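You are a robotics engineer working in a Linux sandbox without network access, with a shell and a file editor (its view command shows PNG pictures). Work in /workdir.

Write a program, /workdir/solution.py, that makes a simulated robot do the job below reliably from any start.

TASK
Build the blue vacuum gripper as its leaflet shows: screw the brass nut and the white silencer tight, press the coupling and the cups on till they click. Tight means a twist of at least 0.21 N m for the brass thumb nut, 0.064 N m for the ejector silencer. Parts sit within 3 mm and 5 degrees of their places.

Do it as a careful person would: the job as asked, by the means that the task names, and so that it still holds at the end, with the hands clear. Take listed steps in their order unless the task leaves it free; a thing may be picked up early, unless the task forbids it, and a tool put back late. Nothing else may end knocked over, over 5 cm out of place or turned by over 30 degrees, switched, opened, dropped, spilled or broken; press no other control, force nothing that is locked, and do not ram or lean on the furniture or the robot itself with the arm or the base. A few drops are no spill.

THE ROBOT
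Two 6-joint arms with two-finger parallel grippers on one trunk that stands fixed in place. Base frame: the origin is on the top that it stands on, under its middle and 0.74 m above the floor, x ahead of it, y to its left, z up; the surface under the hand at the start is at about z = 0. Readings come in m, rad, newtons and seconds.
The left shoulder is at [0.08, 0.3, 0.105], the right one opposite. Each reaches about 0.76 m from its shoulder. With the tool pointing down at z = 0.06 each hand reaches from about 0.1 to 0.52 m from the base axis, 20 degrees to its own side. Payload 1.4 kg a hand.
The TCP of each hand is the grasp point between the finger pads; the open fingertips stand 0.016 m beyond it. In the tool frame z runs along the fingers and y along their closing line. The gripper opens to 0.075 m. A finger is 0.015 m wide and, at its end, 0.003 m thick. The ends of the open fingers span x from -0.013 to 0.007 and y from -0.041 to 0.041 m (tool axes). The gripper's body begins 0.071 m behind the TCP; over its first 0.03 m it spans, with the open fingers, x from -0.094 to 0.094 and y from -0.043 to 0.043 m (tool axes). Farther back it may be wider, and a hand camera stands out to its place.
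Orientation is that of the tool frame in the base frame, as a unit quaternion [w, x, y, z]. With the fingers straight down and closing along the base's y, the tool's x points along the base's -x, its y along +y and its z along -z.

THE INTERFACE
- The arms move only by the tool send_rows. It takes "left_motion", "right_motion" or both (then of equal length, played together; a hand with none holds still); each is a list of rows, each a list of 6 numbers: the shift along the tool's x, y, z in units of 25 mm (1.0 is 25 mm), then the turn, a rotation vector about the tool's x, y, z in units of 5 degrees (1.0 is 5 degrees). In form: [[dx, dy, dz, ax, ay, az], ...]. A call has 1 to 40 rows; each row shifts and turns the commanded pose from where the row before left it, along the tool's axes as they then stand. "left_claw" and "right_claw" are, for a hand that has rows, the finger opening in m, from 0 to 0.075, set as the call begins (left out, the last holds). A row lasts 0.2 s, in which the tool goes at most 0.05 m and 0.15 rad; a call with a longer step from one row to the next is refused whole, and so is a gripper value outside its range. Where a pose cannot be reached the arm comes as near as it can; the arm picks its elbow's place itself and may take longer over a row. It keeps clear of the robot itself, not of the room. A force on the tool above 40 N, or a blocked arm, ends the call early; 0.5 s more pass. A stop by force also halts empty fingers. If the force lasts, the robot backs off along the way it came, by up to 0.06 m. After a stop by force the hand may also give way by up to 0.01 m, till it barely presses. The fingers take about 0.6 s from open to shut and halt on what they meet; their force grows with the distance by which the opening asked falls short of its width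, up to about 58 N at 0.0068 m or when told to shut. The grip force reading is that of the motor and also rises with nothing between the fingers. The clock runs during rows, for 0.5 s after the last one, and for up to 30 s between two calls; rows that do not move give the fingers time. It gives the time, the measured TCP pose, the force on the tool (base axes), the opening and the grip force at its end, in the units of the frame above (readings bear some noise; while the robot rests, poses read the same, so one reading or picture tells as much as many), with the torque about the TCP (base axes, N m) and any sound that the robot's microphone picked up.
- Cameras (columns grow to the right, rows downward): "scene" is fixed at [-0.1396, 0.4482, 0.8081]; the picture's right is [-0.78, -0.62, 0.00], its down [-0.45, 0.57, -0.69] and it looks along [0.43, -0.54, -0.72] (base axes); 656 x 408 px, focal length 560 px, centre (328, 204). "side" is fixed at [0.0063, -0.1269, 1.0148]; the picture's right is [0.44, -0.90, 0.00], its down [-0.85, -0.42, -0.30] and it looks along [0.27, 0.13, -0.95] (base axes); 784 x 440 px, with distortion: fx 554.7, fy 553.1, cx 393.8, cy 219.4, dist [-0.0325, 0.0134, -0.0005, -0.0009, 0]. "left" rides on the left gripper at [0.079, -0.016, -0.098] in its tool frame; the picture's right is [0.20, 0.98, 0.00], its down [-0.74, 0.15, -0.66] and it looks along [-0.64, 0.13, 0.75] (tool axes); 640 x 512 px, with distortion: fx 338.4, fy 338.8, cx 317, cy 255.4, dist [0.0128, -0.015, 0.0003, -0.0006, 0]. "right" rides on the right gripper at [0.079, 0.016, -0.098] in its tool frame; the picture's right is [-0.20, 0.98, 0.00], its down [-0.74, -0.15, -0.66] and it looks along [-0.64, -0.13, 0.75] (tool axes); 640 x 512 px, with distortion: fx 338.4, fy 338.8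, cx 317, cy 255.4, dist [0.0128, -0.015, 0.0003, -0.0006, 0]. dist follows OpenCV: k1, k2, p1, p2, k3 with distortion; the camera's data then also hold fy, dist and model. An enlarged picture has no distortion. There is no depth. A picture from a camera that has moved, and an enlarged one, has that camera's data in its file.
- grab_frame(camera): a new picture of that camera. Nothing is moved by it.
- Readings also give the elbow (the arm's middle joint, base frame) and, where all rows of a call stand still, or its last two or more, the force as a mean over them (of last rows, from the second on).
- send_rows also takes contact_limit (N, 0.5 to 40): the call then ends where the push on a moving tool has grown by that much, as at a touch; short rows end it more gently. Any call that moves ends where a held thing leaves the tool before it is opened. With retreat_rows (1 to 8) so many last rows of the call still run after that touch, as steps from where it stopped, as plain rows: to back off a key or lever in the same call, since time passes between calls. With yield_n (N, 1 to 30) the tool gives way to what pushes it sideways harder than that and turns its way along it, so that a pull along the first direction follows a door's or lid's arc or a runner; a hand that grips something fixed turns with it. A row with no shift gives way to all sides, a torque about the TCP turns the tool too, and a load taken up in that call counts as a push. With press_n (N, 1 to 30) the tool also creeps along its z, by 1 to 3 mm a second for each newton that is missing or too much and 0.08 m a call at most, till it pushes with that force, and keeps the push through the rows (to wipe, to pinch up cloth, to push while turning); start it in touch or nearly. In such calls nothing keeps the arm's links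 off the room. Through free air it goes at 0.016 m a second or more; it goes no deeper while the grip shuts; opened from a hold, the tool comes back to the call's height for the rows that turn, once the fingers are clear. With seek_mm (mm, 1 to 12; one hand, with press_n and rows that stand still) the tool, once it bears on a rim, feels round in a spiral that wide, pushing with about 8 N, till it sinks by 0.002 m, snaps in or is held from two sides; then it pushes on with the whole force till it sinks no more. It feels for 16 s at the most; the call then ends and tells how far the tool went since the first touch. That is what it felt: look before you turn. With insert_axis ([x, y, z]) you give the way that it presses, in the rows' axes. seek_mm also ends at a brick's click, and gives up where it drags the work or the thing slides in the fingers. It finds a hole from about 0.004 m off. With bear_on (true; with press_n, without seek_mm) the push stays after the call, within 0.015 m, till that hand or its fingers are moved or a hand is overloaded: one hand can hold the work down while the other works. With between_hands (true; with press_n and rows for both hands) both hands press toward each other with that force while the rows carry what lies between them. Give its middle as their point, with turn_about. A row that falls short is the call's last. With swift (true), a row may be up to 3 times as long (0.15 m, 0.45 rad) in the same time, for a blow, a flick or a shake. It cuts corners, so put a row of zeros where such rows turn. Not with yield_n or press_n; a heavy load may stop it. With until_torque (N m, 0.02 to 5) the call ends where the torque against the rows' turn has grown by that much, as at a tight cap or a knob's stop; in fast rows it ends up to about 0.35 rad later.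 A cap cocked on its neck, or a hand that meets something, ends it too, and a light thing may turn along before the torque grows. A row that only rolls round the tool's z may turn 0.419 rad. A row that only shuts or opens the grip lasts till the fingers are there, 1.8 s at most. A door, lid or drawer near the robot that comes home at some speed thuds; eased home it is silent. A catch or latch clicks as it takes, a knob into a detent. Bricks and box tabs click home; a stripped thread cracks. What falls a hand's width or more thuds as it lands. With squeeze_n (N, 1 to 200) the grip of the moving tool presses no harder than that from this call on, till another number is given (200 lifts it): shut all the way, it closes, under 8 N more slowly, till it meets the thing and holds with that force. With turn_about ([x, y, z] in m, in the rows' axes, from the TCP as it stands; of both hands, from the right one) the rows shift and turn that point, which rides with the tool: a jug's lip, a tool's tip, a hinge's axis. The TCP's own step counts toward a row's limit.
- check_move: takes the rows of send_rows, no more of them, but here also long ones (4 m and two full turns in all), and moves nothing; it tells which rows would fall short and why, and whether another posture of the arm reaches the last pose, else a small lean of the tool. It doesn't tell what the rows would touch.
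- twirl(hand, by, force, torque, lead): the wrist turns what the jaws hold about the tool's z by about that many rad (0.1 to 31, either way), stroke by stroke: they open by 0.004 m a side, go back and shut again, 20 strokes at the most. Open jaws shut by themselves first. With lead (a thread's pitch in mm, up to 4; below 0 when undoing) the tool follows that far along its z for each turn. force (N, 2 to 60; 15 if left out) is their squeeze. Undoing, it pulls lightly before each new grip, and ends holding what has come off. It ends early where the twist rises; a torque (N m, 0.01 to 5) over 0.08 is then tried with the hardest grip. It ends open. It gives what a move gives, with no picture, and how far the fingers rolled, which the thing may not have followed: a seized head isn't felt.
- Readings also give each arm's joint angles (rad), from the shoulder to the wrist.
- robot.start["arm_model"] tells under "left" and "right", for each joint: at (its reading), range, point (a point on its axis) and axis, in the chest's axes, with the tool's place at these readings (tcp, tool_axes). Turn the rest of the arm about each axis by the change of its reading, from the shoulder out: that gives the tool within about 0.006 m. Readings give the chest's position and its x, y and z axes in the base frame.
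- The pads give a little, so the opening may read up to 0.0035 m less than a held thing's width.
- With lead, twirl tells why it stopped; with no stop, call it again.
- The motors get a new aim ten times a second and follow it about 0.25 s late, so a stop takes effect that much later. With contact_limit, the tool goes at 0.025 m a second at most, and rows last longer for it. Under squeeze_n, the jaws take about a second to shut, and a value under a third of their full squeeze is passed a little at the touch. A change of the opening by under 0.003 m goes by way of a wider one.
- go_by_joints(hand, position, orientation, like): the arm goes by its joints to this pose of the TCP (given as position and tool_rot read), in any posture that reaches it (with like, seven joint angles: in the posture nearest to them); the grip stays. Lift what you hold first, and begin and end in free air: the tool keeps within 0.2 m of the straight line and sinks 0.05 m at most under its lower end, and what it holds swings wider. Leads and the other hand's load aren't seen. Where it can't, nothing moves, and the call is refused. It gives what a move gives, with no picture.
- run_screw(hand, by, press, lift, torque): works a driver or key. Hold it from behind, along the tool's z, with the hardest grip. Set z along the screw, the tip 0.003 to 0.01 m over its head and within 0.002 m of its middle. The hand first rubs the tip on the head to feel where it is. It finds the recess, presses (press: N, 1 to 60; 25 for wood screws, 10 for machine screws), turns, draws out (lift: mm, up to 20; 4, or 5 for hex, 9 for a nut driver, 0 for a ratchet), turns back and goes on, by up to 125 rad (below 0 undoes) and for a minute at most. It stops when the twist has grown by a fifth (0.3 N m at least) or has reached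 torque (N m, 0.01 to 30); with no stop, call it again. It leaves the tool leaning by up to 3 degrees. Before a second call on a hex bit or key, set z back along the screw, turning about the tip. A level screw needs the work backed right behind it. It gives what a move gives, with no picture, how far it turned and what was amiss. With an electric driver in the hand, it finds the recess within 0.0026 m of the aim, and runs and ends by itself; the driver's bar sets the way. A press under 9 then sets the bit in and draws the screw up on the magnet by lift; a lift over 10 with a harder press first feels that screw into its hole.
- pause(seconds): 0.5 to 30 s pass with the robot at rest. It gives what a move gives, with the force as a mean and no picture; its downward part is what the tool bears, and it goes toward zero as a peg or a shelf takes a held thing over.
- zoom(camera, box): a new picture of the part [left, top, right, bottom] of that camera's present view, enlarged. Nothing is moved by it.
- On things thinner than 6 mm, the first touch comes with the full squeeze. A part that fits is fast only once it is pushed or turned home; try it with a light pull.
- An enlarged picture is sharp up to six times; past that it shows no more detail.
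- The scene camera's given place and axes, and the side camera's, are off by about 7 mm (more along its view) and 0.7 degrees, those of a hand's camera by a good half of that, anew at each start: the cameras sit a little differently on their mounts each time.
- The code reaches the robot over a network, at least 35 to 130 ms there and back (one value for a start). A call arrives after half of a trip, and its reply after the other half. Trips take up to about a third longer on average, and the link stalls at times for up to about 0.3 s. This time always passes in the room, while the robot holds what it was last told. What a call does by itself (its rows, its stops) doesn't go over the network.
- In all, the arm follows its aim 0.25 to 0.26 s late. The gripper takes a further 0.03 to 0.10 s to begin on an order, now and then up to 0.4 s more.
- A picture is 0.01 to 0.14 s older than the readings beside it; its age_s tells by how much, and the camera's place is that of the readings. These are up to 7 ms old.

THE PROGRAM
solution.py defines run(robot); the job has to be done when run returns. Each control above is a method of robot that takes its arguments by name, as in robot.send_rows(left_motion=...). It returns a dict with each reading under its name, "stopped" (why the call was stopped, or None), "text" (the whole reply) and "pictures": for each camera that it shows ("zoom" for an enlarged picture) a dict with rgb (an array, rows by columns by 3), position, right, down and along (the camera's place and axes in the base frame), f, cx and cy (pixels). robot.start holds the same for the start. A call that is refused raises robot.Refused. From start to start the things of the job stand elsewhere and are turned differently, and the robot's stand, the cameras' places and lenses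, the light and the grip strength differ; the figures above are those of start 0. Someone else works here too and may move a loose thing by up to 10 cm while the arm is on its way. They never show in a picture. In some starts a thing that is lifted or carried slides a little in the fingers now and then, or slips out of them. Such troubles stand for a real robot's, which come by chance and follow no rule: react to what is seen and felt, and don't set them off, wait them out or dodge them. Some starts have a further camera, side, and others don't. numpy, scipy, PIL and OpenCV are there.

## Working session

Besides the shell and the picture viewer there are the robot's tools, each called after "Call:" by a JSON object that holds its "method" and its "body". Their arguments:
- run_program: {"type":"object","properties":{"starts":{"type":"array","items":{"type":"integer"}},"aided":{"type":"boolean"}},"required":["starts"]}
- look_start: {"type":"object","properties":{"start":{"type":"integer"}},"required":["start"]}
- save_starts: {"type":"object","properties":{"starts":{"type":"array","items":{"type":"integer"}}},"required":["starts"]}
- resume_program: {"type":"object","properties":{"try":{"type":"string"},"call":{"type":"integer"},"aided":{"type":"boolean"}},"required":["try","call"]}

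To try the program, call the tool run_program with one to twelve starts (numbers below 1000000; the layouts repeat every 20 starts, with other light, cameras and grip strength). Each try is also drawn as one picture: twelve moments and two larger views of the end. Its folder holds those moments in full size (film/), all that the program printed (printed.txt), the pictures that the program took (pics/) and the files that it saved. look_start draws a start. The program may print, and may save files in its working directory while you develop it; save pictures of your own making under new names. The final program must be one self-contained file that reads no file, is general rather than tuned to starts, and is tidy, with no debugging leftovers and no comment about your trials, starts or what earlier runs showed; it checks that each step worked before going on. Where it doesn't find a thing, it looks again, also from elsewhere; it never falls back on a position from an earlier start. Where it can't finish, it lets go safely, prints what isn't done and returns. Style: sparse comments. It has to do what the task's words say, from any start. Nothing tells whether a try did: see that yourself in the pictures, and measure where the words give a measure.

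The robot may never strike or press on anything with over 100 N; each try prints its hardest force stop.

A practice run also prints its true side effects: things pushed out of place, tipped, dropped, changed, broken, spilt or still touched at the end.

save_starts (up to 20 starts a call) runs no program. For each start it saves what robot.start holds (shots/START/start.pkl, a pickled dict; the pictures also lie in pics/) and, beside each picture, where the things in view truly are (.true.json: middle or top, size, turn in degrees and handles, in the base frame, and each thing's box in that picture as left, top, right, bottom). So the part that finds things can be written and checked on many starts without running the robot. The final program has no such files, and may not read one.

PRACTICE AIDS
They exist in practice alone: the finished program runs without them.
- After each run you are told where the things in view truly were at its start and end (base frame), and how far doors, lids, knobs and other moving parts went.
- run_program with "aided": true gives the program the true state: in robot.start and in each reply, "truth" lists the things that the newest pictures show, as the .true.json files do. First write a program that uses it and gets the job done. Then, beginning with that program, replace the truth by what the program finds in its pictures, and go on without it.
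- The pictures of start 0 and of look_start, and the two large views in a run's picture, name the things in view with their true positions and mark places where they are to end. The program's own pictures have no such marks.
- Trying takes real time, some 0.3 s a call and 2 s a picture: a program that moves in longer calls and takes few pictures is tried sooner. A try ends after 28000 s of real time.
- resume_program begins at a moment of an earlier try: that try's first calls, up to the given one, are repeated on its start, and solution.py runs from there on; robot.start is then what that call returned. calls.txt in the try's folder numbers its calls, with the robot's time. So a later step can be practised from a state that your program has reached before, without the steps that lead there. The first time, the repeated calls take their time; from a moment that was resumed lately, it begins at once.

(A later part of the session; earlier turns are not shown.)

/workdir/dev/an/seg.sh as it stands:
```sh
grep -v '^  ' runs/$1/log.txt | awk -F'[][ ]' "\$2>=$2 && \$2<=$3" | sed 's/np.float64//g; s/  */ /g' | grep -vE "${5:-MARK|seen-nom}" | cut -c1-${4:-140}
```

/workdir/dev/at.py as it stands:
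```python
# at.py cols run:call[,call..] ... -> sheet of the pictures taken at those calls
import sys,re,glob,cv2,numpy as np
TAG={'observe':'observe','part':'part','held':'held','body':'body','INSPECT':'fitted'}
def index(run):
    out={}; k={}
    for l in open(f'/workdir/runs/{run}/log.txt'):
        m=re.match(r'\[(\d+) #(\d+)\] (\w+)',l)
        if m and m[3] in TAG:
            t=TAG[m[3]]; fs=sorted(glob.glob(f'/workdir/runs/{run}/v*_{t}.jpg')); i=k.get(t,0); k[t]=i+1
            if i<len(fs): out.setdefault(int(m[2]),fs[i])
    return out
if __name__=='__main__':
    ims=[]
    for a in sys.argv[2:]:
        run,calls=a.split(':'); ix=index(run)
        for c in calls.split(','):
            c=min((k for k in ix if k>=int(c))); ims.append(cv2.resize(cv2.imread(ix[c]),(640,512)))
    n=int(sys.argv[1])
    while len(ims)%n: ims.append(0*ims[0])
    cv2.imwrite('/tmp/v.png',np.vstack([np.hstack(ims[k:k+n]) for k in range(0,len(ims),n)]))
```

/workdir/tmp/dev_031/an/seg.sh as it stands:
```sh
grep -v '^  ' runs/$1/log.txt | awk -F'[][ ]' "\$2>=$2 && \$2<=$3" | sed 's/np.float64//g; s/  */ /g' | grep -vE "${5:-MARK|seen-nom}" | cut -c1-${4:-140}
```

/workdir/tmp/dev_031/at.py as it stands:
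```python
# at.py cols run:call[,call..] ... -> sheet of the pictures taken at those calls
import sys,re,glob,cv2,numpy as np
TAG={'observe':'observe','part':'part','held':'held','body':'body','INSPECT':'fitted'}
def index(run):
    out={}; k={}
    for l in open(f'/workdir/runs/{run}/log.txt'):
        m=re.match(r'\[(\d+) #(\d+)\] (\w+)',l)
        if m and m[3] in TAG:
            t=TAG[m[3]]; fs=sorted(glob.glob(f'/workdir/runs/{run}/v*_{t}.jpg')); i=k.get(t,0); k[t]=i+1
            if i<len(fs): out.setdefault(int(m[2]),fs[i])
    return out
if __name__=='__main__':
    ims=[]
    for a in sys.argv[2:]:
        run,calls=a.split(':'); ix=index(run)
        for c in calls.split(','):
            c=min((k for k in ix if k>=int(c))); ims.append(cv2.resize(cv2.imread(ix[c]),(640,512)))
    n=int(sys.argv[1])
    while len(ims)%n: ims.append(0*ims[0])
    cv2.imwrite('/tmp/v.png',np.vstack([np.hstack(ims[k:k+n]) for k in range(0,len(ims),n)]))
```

```bash
cd /workdir; sh dev/an/seg.sh 034_start303 557 700 170 'eased|moved|peck|press|align|seen-|body |travel' | head -30; python dev/at.py 4 034_start303:177,182,188,193,201,203,205,207
```

```text
[558 #203] INSPECT stem [0.21 0.2 0.17 0.18 0.16 0.18 0.16 0.2 ] 24 height -0.85 was 0
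[558 #203] TROUBLE the stem did not stay in its place
[558 #203] MARK stem
[571 #206] observe left 354 ['rac0', 'cup0', 'cup0', 'pla0', 'cup0', 'nut0', 'cup0', 'sil0', 'ste99']
[571 #206] PLAN stem direct [ 123. -168.2 7.8]mm right 12 tilt 37 None
[592 #210] part stem [0.73, 0.13] 111 [ 119.3 -190.4 11.1]mm [ 2.3 0.2 -0.5 5.5 -1. 86.2]
[592 #211] observe right 337 ['rac0', 'cup0', 'cup0', 'pla0', 'cup0', 'nut0', 'cup0', 'sil0', 'ste99']
[602 #214] in tool [-0.7 -0.2 0.2 -4.1 -3. 2.3]
[605 #217] held stem [0.84, 0.83, 0.84] 2 93 [24.5 0.1 27.2]mm [ 0.4 0.1 0.5 1.2 -13.2 -2.3] axis [-877. 2.6]
[617 #222] held stem [0.57, 0.61, 0.61] 28 68 [24.7 -0. 27. ]mm [ 0.3 -0.2 -0.2 -1.3 7.6 2.3] axis [-880.6 -0. ]
[626 #224] held stem [0.75, 0.73, 0.75] 2 82 [24.7 -0. 27.2]mm [-0. 0. 0.1 1.9 7.4 -3.6] axis [-884.1 4.1]
[639 #231] INSPECT stem [0.54 0.31 0.34 0.3 0.56 0.3 0.38 0.18] 59 height 0.13 was 1.17
[639 #231] MARK plate
[639 #231] PLAN plate direct [ 205.4 -394.9 4.3]mm right 5.1 tilt 0 None
[647 #235] part plate [0.96] 225 [ 208.2 -395.6 1.7]mm [ 2.9 -0.6 1.9 -3.1 -0.7 -20.8]
[647 #236] observe right 299 ['rac0', 'cup0', 'cup0', 'pla0', 'cup0', 'nut0', 'cup0', 'sil0']
[654 #238] in tool [ 0.1 -0.2 2.4 0.9 -6.3 2.4]
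[657 #241] held plate [0.88, 0.88, 0.88] 2 188 [ 0.2 0.2 20. ]mm [-0.28 0.22 0.51 0.17 0.35 -0.94] axis [7.4 0.2]
[664 #244] TROUBLE the held thing left the tool
[666 #245] MARK plate
[668 #247] observe right 299 ['rac0', 'cup0', 'cup0', 'cup0', 'nut0', 'cup0', 'sil0']
[675 #249] observe right 215 ['rac0', 'cup0', 'cup0', 'cup0', 'nut0', 'cup0', 'sil0']
[681 #251] observe right 156 ['rac0', 'cup0', 'cup0', 'cup0', 'nut0', 'cup0', 'sil0', 'pla0']
[681 #251] PLAN plate direct [ 209.8 -395.8 4.6]mm right 5.6 tilt 0 None
[687 #254] part plate [0.97] 227 [ 210.6 -396.7 1.6]mm [ 0.8 -0.8 1.5 -2.6 -1.2 4.9]
[687 #255] observe right 156 ['rac0', 'cup0', 'cup0', 'cup0', 'nut0', 'cup0', 'sil0', 'pla0']
[693 #257] in tool [ 1.1 1. 0.3 -4.1 -0.6 4.6]
[696 #260] held plate [0.9, 0.9, 0.9] 2 191 [ 1.7 0.2 18.6]mm [-0.31 0.23 0.52 -0.35 0.99 1.39] axis [ 0.38 -0.35]
```

View /tmp/v.png

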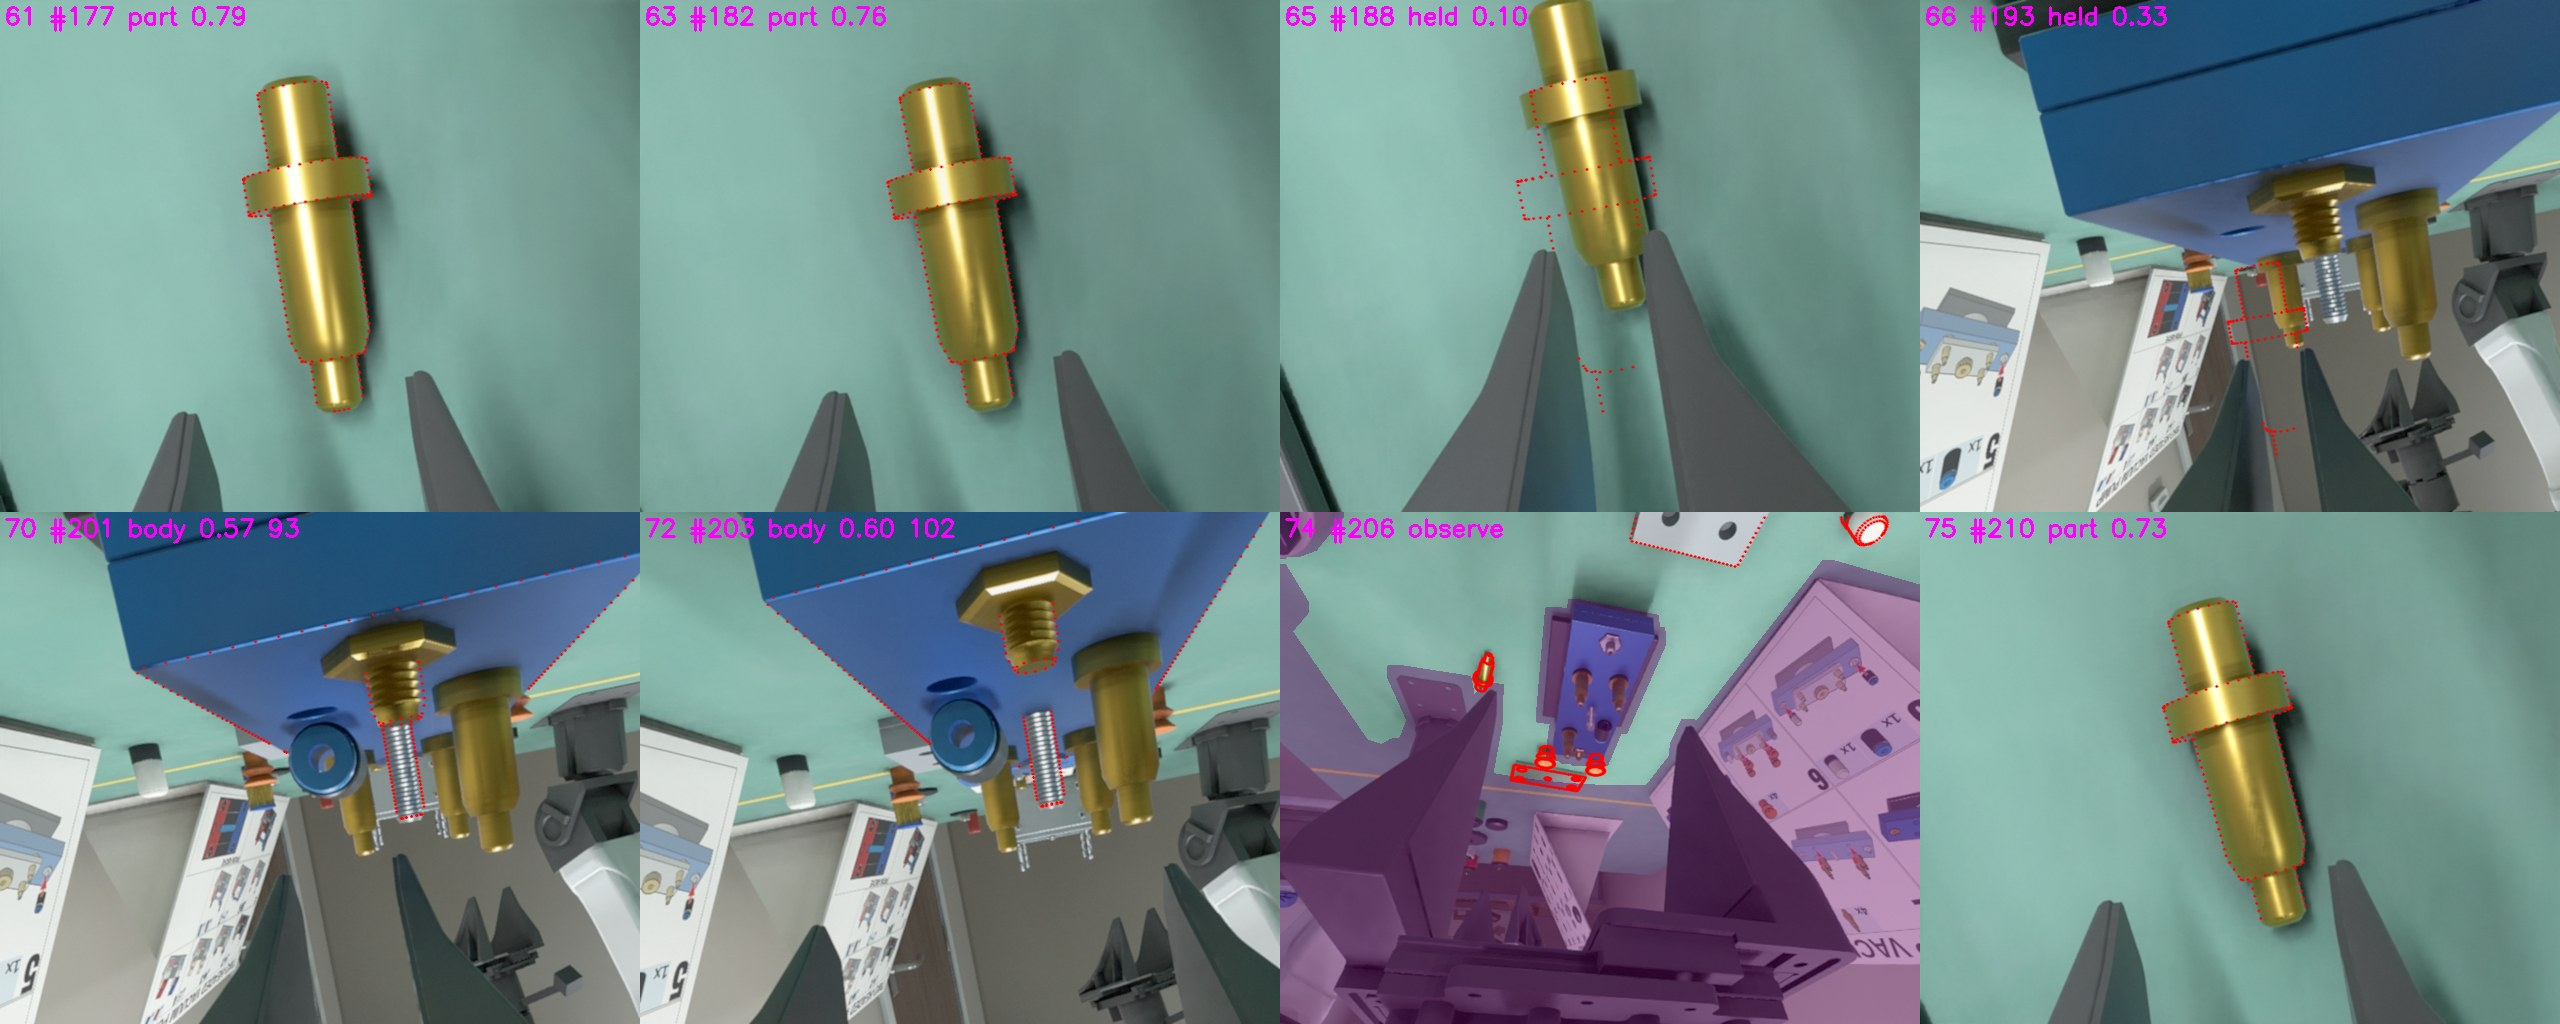

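```bash
cd /workdir; grep -E "observe|blob (blue|dark)|PLAN" runs/034_start303/log.txt | awk -F'[][ ]+' '{t=$2+0} t<=500' | sed -E "s/'//g" | cut -c1-140 | tail -50; cat dev/at.py | head -20
```

```text
[90 #34] observe left 144 [rac0, cup0, cup0, pla0, cup0, ste0, cou0, nut0, ste0, cup0, ste99, ste0]
    [101 #37] blob blue coupling 0 [ 138.3 -112.    11.9]mm [0.78 0.   1.   1.  ]
    [101 #37] blob dark coupling 90 [-16.4  50.7   8.5]mm [0.   0.05 0.21 1.  ]
    [101 #37] blob dark coupling 90 [237.2 -72.    8.4]mm [0.   0.08 0.16 1.  ]
    [101 #37] blob dark coupling 90 [445.8  80.9   8.5]mm [0.6  0.   0.42 1.  ]
[101 #37] observe left 97 [rac0, cup0, cup0, pla0, cup0, ste0, cou0, nut0, ste0, cup0, ste99, ste0]
[114 #40] observe right 69 [rac0, cup0, cup0, pla0, cup0, ste0, cou0, nut0, ste0, cup0, ste99, ste0, sil0]
[114 #40] PLAN stem direct [ 127.3 -190.5   23.5]mm right 3.1 tilt 0 None
    [120 #43] blob blue coupling 0 [ 134.9 -103.1   11.9]mm [0.94 0.03 1.   1.  ]
    [120 #43] blob dark coupling 90 [204.1 -85.    8.5]mm [0.97 0.03 0.26 1.  ]
    [120 #43] blob dark coupling 0 [393.3  45.   11.9]mm [0.59 0.02 0.37 1.  ]
    [120 #43] blob dark coupling 90 [ 209.7 -231.4    8.5]mm [0.93 0.01 0.2  1.  ]
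[120 #43] observe right 69 [rac0, cup0, cup0, pla0, cup0, ste0, cou0, nut0, ste0, cup0, ste99, ste0, sil0]
    [146 #57] blob blue coupling 0 [ 133.5 -105.    11.9]mm [0.94 0.01 1.   1.  ]
    [146 #57] blob dark coupling 0 [ 211.9 -239.    11.9]mm [0.98 0.05 0.35 1.  ]
    [146 #57] blob dark coupling 0 [213.4 -72.1  11.9]mm [0.92 0.01 0.17 1.  ]
[146 #57] observe right 154 [rac0, cup0, cup0, pla0, cup0, cou0, nut0, ste0, cup0, ste99, ste0, sil0, ste99]
[146 #57] PLAN stem direct [100.8  19.1  23.5]mm right 3.3 tilt 0 None
    [156 #60] blob dark coupling 90 [ 46.5 -32.2   8.5]mm [0.   0.13 0.54 0.54]
    [156 #60] blob dark coupling 0 [212.3 -69.1  11.9]mm [0.95 0.17 0.91 0.3 ]
[156 #60] observe right 148 [rac0, cup0, cup0, pla0, cup0, cou0, nut0, ste0, cup0, ste99, ste1, sil0, ste99]
[189 #78] PLAN stem direct [431.7  93.7  23.5]mm left 4.9 tilt 10 None
[201 #84] observe left 145 [rac0, cup0, cup0, pla0, cup0, cou0, nut0, ste1, cup0, ste99, sil0, ste99]
[235 #101] PLAN stem shifting [ 130.1 -205.7    7.8]mm right 9.3 tilt 14 [ 108.6 -146.1   11.6]mm
    [275 #106] blob blue coupling 0 [ 134.  -104.4   12. ]mm [0.95 0.   1.   1.  ]
    [275 #106] blob dark coupling 90 [244.1  43.5   8.4]mm [0.   0.11 0.6  1.  ]
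    [275 #106] blob dark coupling 90 [ 206.4 -232.6    8.4]mm [0.97 0.02 0.25 1.  ]
[275 #106] observe right 133 [rac0, cup0, cup0, pla0, cup0, cou0, nut0, cup0, ste99, sil0, ste99]
[306 #119] PLAN stem direct [ 119.9 -166.4    7.8]mm right 17.3 tilt 37 None
    [313 #123] blob dark coupling 0 [ 133.9 -104.9   12. ]mm [0.9 0.  0.3 1. ]
    [313 #123] blob dark coupling 0 [ 212.3 -233.7   12. ]mm [0.96 0.05 0.26 0.64]
[313 #123] observe right 118 [rac0, cup0, cup0, pla0, cup0, cou0, nut0, cup0, ste99, sil0, ste99]
[376 #151] PLAN stem shifting [  30.5 -148.2    7.8]mm left 10.6 tilt 10 [ 114.2 -188.6   11.6]mm
    [421 #157] blob blue coupling 0 [ 134.1 -103.2   11.9]mm [0.9 0.  1.  1. ]
    [421 #157] blob dark coupling 90 [  66.1 -115.8    8.4]mm [0.   0.56 1.   1.  ]
    [421 #157] blob dark coupling 180 [ 14.1 -81.3  11.9]mm [0.  0.6 1.  1. ]
    [421 #157] blob dark coupling 90 [152.1 -36.9   8.4]mm [0.   0.19 0.59 1.  ]
    [421 #157] blob dark coupling 0 [ 211.  -237.4   11.9]mm [0.99 0.18 0.81 0.48]
    [421 #157] blob dark coupling 90 [  41.5 -157.8    8.4]mm [0.   0.33 0.57 1.  ]
[421 #157] observe left 112 [rac0, cup0, cup0, pla0, cup0, cou0, nut0, cup0, ste99, sil0]
[464 #172] PLAN stem direct [ 121.2 -166.9    7.8]mm right 19.1 tilt 38 None
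    [481 #178] blob blue coupling 0 [ 132.9 -104.3   11.9]mm [0.81 0.   0.85 1.  ]
    [481 #178] blob dark coupling 90 [ 213.2 -230.8    8.5]mm [0.96 0.01 0.25 1.  ]
    [481 #178] blob dark coupling 0 [ 270.1 -325.4   11.9]mm [0.39 0.   1.   0.29]
[481 #178] observe right 111 [rac0, cup0, cup0, pla0, cup0, cou0, nut0, cup0, sil0, ste99]
[481 #178] PLAN stem direct [ 122.  -167.1    8.1]mm right 13.8 tilt 37 None
    [496 #183] blob blue coupling 0 [ 133.9 -103.6   11.9]mm [0.   0.   0.73 1.  ]
    [496 #183] blob dark coupling 0 [ 133.9 -104.    11.9]mm [0.   0.25 0.74 1.  ]
    [496 #183] blob dark coupling 90 [ 215.2 -234.5    8.4]mm [0.99 0.04 0.23 1.  ]
[496 #183] observe right 110 [rac0, cup0, cup0, pla0, cup0, cou0, nut0, cup0, sil0, ste99]
# at.py cols run:call[,call..] ... -> sheet of the pictures taken at those calls
import sys,re,glob,cv2,numpy as np
TAG={'observe':'observe','part':'part','held':'held','body':'body','INSPECT':'fitted'}
def index(run):
    out={}; k={}
    for l in open(f'/workdir/runs/{run}/log.txt'):
        m=re.match(r'\[(\d+) #(\d+)\] (\w+)',l)
        if m and m[3] in TAG:
            t=TAG[m[3]]; fs=sorted(glob.glob(f'/workdir/runs/{run}/v*_{t}.jpg')); i=k.get(t,0); k[t]=i+1
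            if i<len(fs): out.setdefault(int(m[2]),fs[i])
    return out
if __name__=='__main__':
    ims=[]
    for a in sys.argv[2:]:
        run,calls=a.split(':'); ix=index(run)
        for c in calls.split(','):
            c=min((k for k in ix if k>=int(c))); ims.append(cv2.resize(cv2.imread(ix[c]),(640,512)))
    n=int(sys.argv[1])
    while len(ims)%n: ims.append(0*ims[0])
    cv2.imwrite('/tmp/v.png',np.vstack([np.hstack(ims[k:k+n]) for k in range(0,len(ims),n)]))
```

```bash
cd /workdir; for r in 026_start39 030_start127 031_start145 034_start300 034_start304; do echo $r $(grep -B12 "TROUBLE the right arm was stopped.*left the tool" runs/$r/log.txt | grep -E "part plate|travel" | sed -E 's/.*(\[[-0-9. ]+\]mm).*/\1/' | tail -2 | tr -s ' ') '->' $(grep -A30 "TROUBLE the right arm was stopped.*left the tool" runs/$r/log.txt | grep -m1 "PLAN plate" | sed -E 's/.*(\[[-0-9. ]+\]mm).*/\1/' | tr -s ' '); done; sh dev/an/seg.sh 034_start308 180 720 130 'eased|moved|observe|peck|press|align|seen-|body |travel|MARK|INSPECT' | grep -A40 -m1 "PLAN stem shif\|PLAN stem righ\|fingers missed" | head -24; python dev/at.py 4 034_start303:164 034_start301:177,183 034_start308:144,149 034_start307:447,450 034_start309:71
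```

```text
026_start39 [ 338.9 -156.7 106.7]mm -> [ 386.6 -429.9 4.5]mm
030_start127 [ 364.3 -330.4 1.4]mm [ 289.8 -154.2 102.9]mm -> [ 367.7 -332.7 3.8]mm
031_start145 [ 518.1 -397.3 3.7]mm [339.8 -55.9 105.6]mm -> [ 465.6 -291.7 3.5]mm
034_start300 [ 430.8 -310.5 1.6]mm [340.6 -58.4 106.7]mm -> [ 351. -234.1 3.1]mm
034_start304 [ 332.7 -426.9 35.6]mm [ 333.2 -428. 2.2]mm -> [ 333. -430.5 3.2]mm
[392 #150] TROUBLE the fingers missed the stem
[420 #159] PLAN stem direct [ 331.9 -258.5 7.8]mm right 15.6 tilt 37 None
[445 #162] part stem [0.74, 0.27] 116 [ 345.6 -240. 12.1]mm [ 2.1 -1.6 0.5 -5.3 3.6 -88. ]
[464 #167] in tool [ 1.9 -0.8 4. 5.9 22.7 1.2]
[469 #170] TROUBLE the fingers missed the stem
[476 #173] PLAN stem direct [ 319.5 -268.3 23.5]mm right 5.1 tilt 0 None
[485 #175] part stem [0.21, 0.19] 14 [ 320.3 -265.8 -1.5]mm [ 0.8 2.5 -1.5 1.9 -1.1 0. ]
[485 #176] TROUBLE the stem is not where it was seen
[518 #184] PLAN stem direct [ 325.5 -257.7 7.8]mm right 16.5 tilt 37 None
[540 #187] part stem [0.71, 0.23] 105 [ 337.6 -236.2 12.5]mm [ 0.5 1.4 0.9 -5.9 2.9 70.1]
[561 #192] in tool [ 0.2 1.2 2.6 -11.3 12.5 -10.9]
[566 #195] TROUBLE the fingers missed the stem
[718 #234] TROUBLE the stem was not found
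```

View /tmp/v.png

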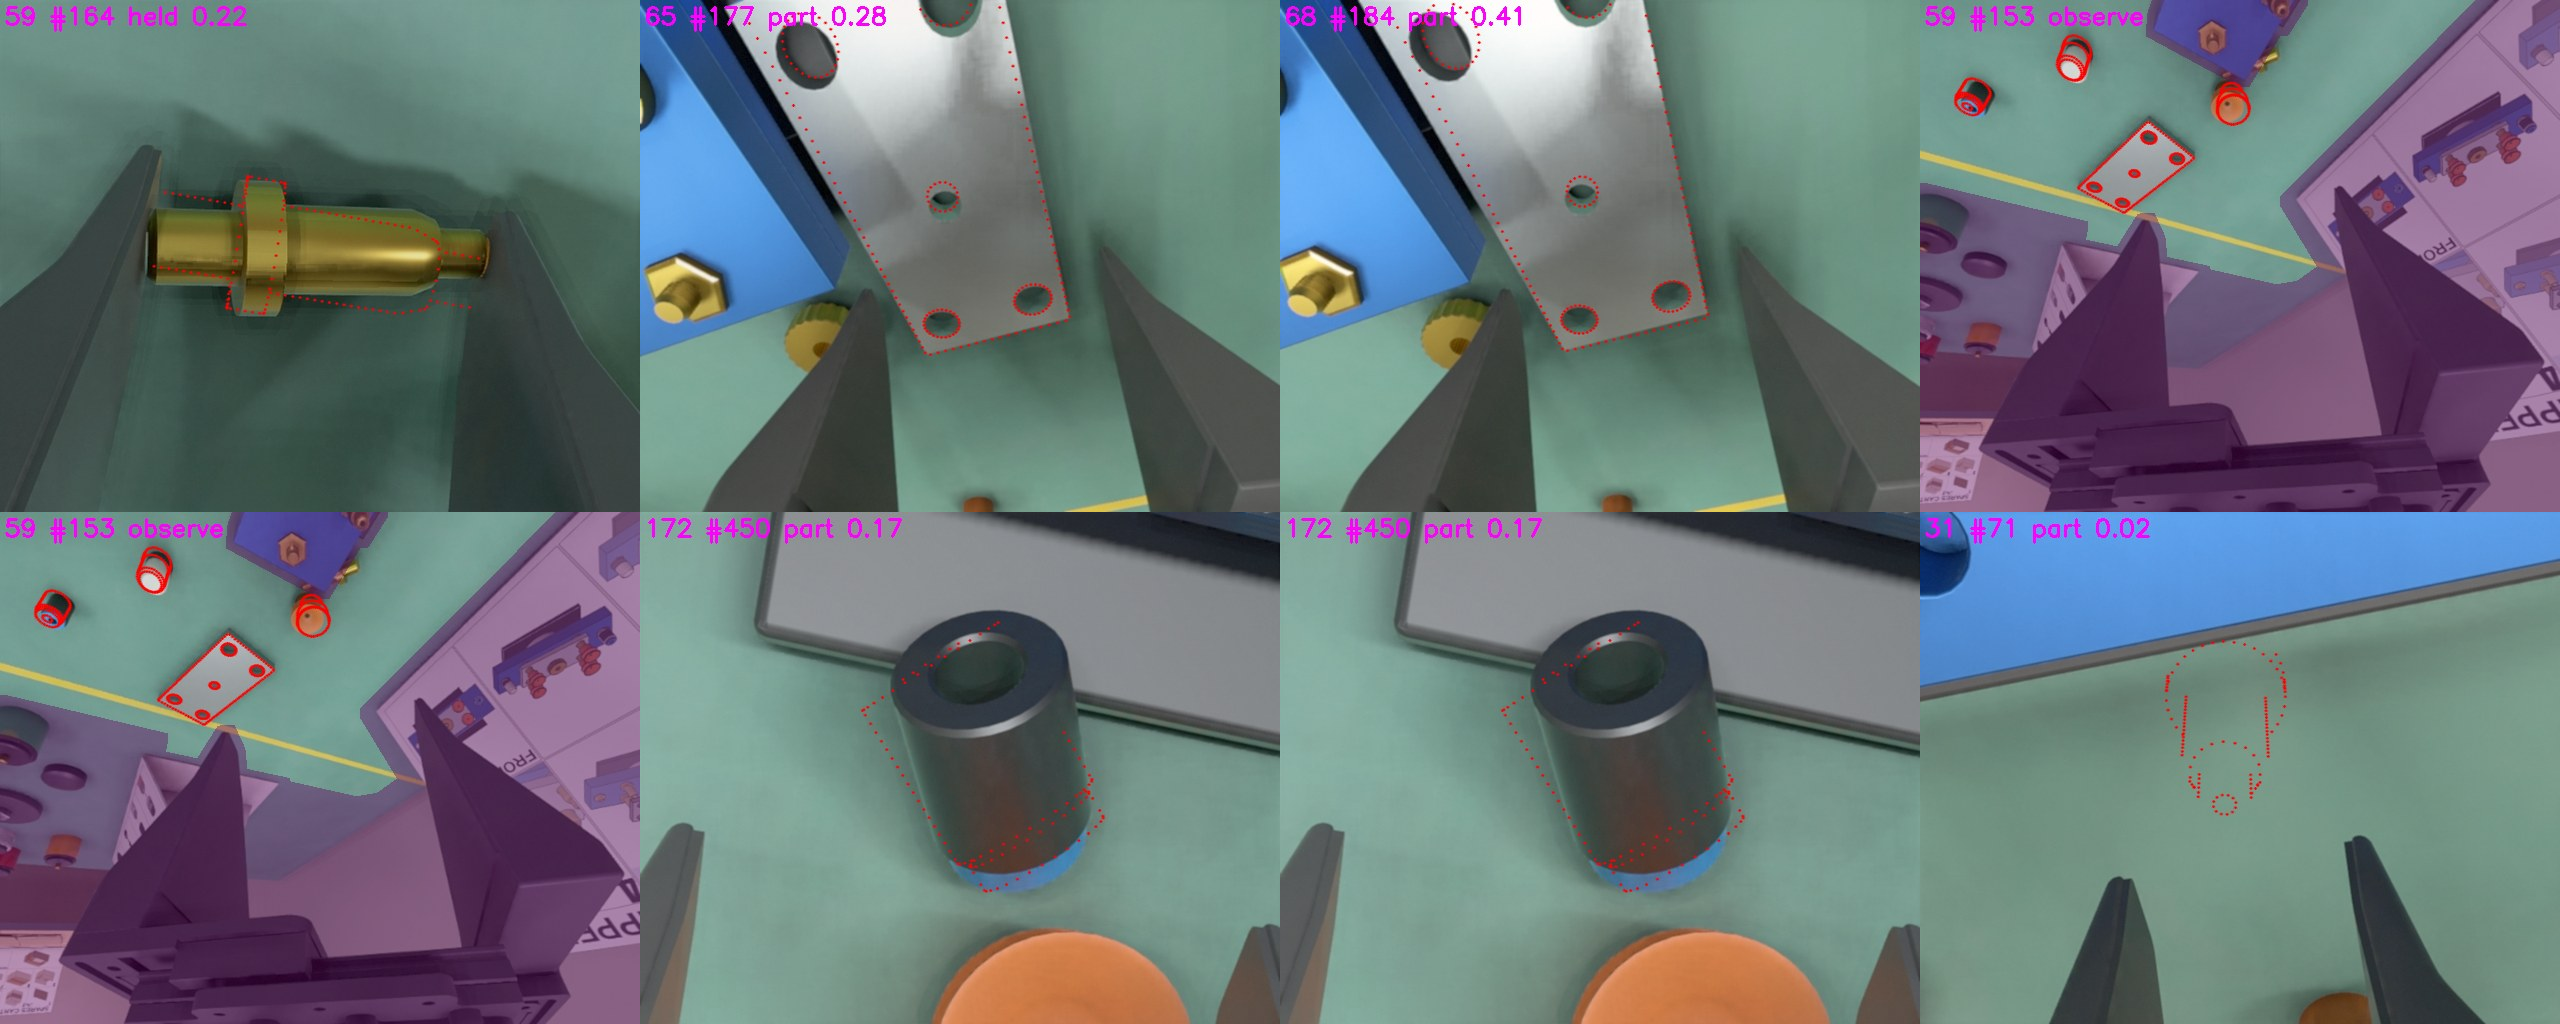

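```bash
cd /workdir; for s in 304 305 308 309; do echo == $s; grep -E "PLAN|in tool|shut|fingers missed" runs/034_start$s/log.txt | grep -B4 "fingers missed" | grep -v "^--" | cut -c1-105 | tr -s ' ' | grep -v TROUBLE | head -13; done
```

```text
== 304
 [234 #99] shut 28 w 10.8 27 F [-420. 410. 40.]mm
[260 #115] PLAN stem shifting [455.2 -94.7 7.8]mm right 6.2 tilt 0 [ 199.6 -188.5 11.6]mm
[303 #123] in tool [ 0.3 -0. 0.7 3.1 -3.4 -2.9]
 [304 #124] shut 28 w 16.1 26.5 F [1.9 1.3 0.5]
[311 #129] PLAN stem shifting [455.9 -94.9 7.8]mm right 6.7 tilt 0 [ 222.8 -211.7 11.6]mm
[344 #137] in tool [ 0.1 0.1 -1. 1.1 -1.2 -3.7]
 [345 #138] shut 28 w 16.7 24 F [-1.6 -1. 0.1]
 [387 #151] shut 28 w 10.8 24.7 F [320. 0. 390.]mm
[404 #161] PLAN stem direct [ 199. -212.5 7.8]mm left 12.8 tilt 43 None
[430 #170] in tool [ 2.5 0.5 -1. -0.7 4.7 0. ]
 [432 #171] shut 28 w 16.6 26.7 F [ -30. -510. 520.]mm
== 305
[303 #128] PLAN stem direct [255.2 -88.5 7.8]mm right 11.9 tilt 30 None
[324 #133] PLAN stem direct [256.5 -86.2 8.5]mm left 12.1 tilt 30 None
[368 #143] in tool [-2.1 -2.7 10.1 9.6 3.7 -9.8]
 [370 #144] shut 28 w 0.1 41.2 F [-2.7 0.4 11.9]
== 308
 [296 #117] shut 28 w 10.9 25.8 F [-2.6 1. -0.3]
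[344 #138] PLAN stem direct [ 334.6 -264.2 7.8]mm right 15.2 tilt 37 None
[387 #147] in tool [ 0.5 -1.9 4. 1.6 18.5 -0.8]
 [390 #148] shut 28 w 23.6 25.4 F [-1.1 -3.5 10.9]
[420 #159] PLAN stem direct [ 331.9 -258.5 7.8]mm right 15.6 tilt 37 None
[464 #167] in tool [ 1.9 -0.8 4. 5.9 22.7 1.2]
 [467 #168] shut 28 w 23.1 25.6 F [-0.8 -2.5 8.6]
[476 #173] PLAN stem direct [ 319.5 -268.3 23.5]mm right 5.1 tilt 0 None
[518 #184] PLAN stem direct [ 325.5 -257.7 7.8]mm right 16.5 tilt 37 None
[561 #192] in tool [ 0.2 1.2 2.6 -11.3 12.5 -10.9]
 [563 #193] shut 28 w 23 26.1 F [-1.9 -0.7 3.9]
== 309
 [786 #234] shut 28 w 10.8 29.6 F [-0.1 0.2 1.6]
[808 #248] PLAN stem shifting [ 400.3 -132. 7.8]mm right 9.9 tilt 0 [226.6 13. 11.6]mm
[856 #257] in tool [ 0.3 0.2 -0.8 0.7 0.8 -1.7]
 [858 #258] shut 28 w 16.3 28.5 F [620. 90. 400.]mm
[865 #263] PLAN stem shifting [ 401.6 -138.4 7.8]mm right 9.2 tilt 0 [226.6 13. 11.6]mm
[890 #270] in tool [ 0.7 0. -1.5 -3.5 -2.9 -0.8]
 [892 #271] shut 28 w 16.4 28.4 F [1.34 0.66 0.18]
[911 #280] PLAN stem shifting [ 401.9 -136.5 7.8]mm right 9.5 tilt 0 [235. 16.8 11.6]mm
[942 #287] in tool [ 0.7 -0.8 1.7 1.4 2.5 1.3]
 [944 #288] shut 28 w 16.3 23.3 F [2.3 0.8 0.7]
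[960 #295] PLAN stem shifting [ 402.5 -136.3 7.8]mm right 9.2 tilt 0 [225.5 -46.3 11.6]mm
[996 #302] in tool [ 0.1 -0. -1.1 -3.2 -0. 1.1]
 [998 #303] shut 28 w 16.7 23.6 F [2.3 1.1 0.6]
```

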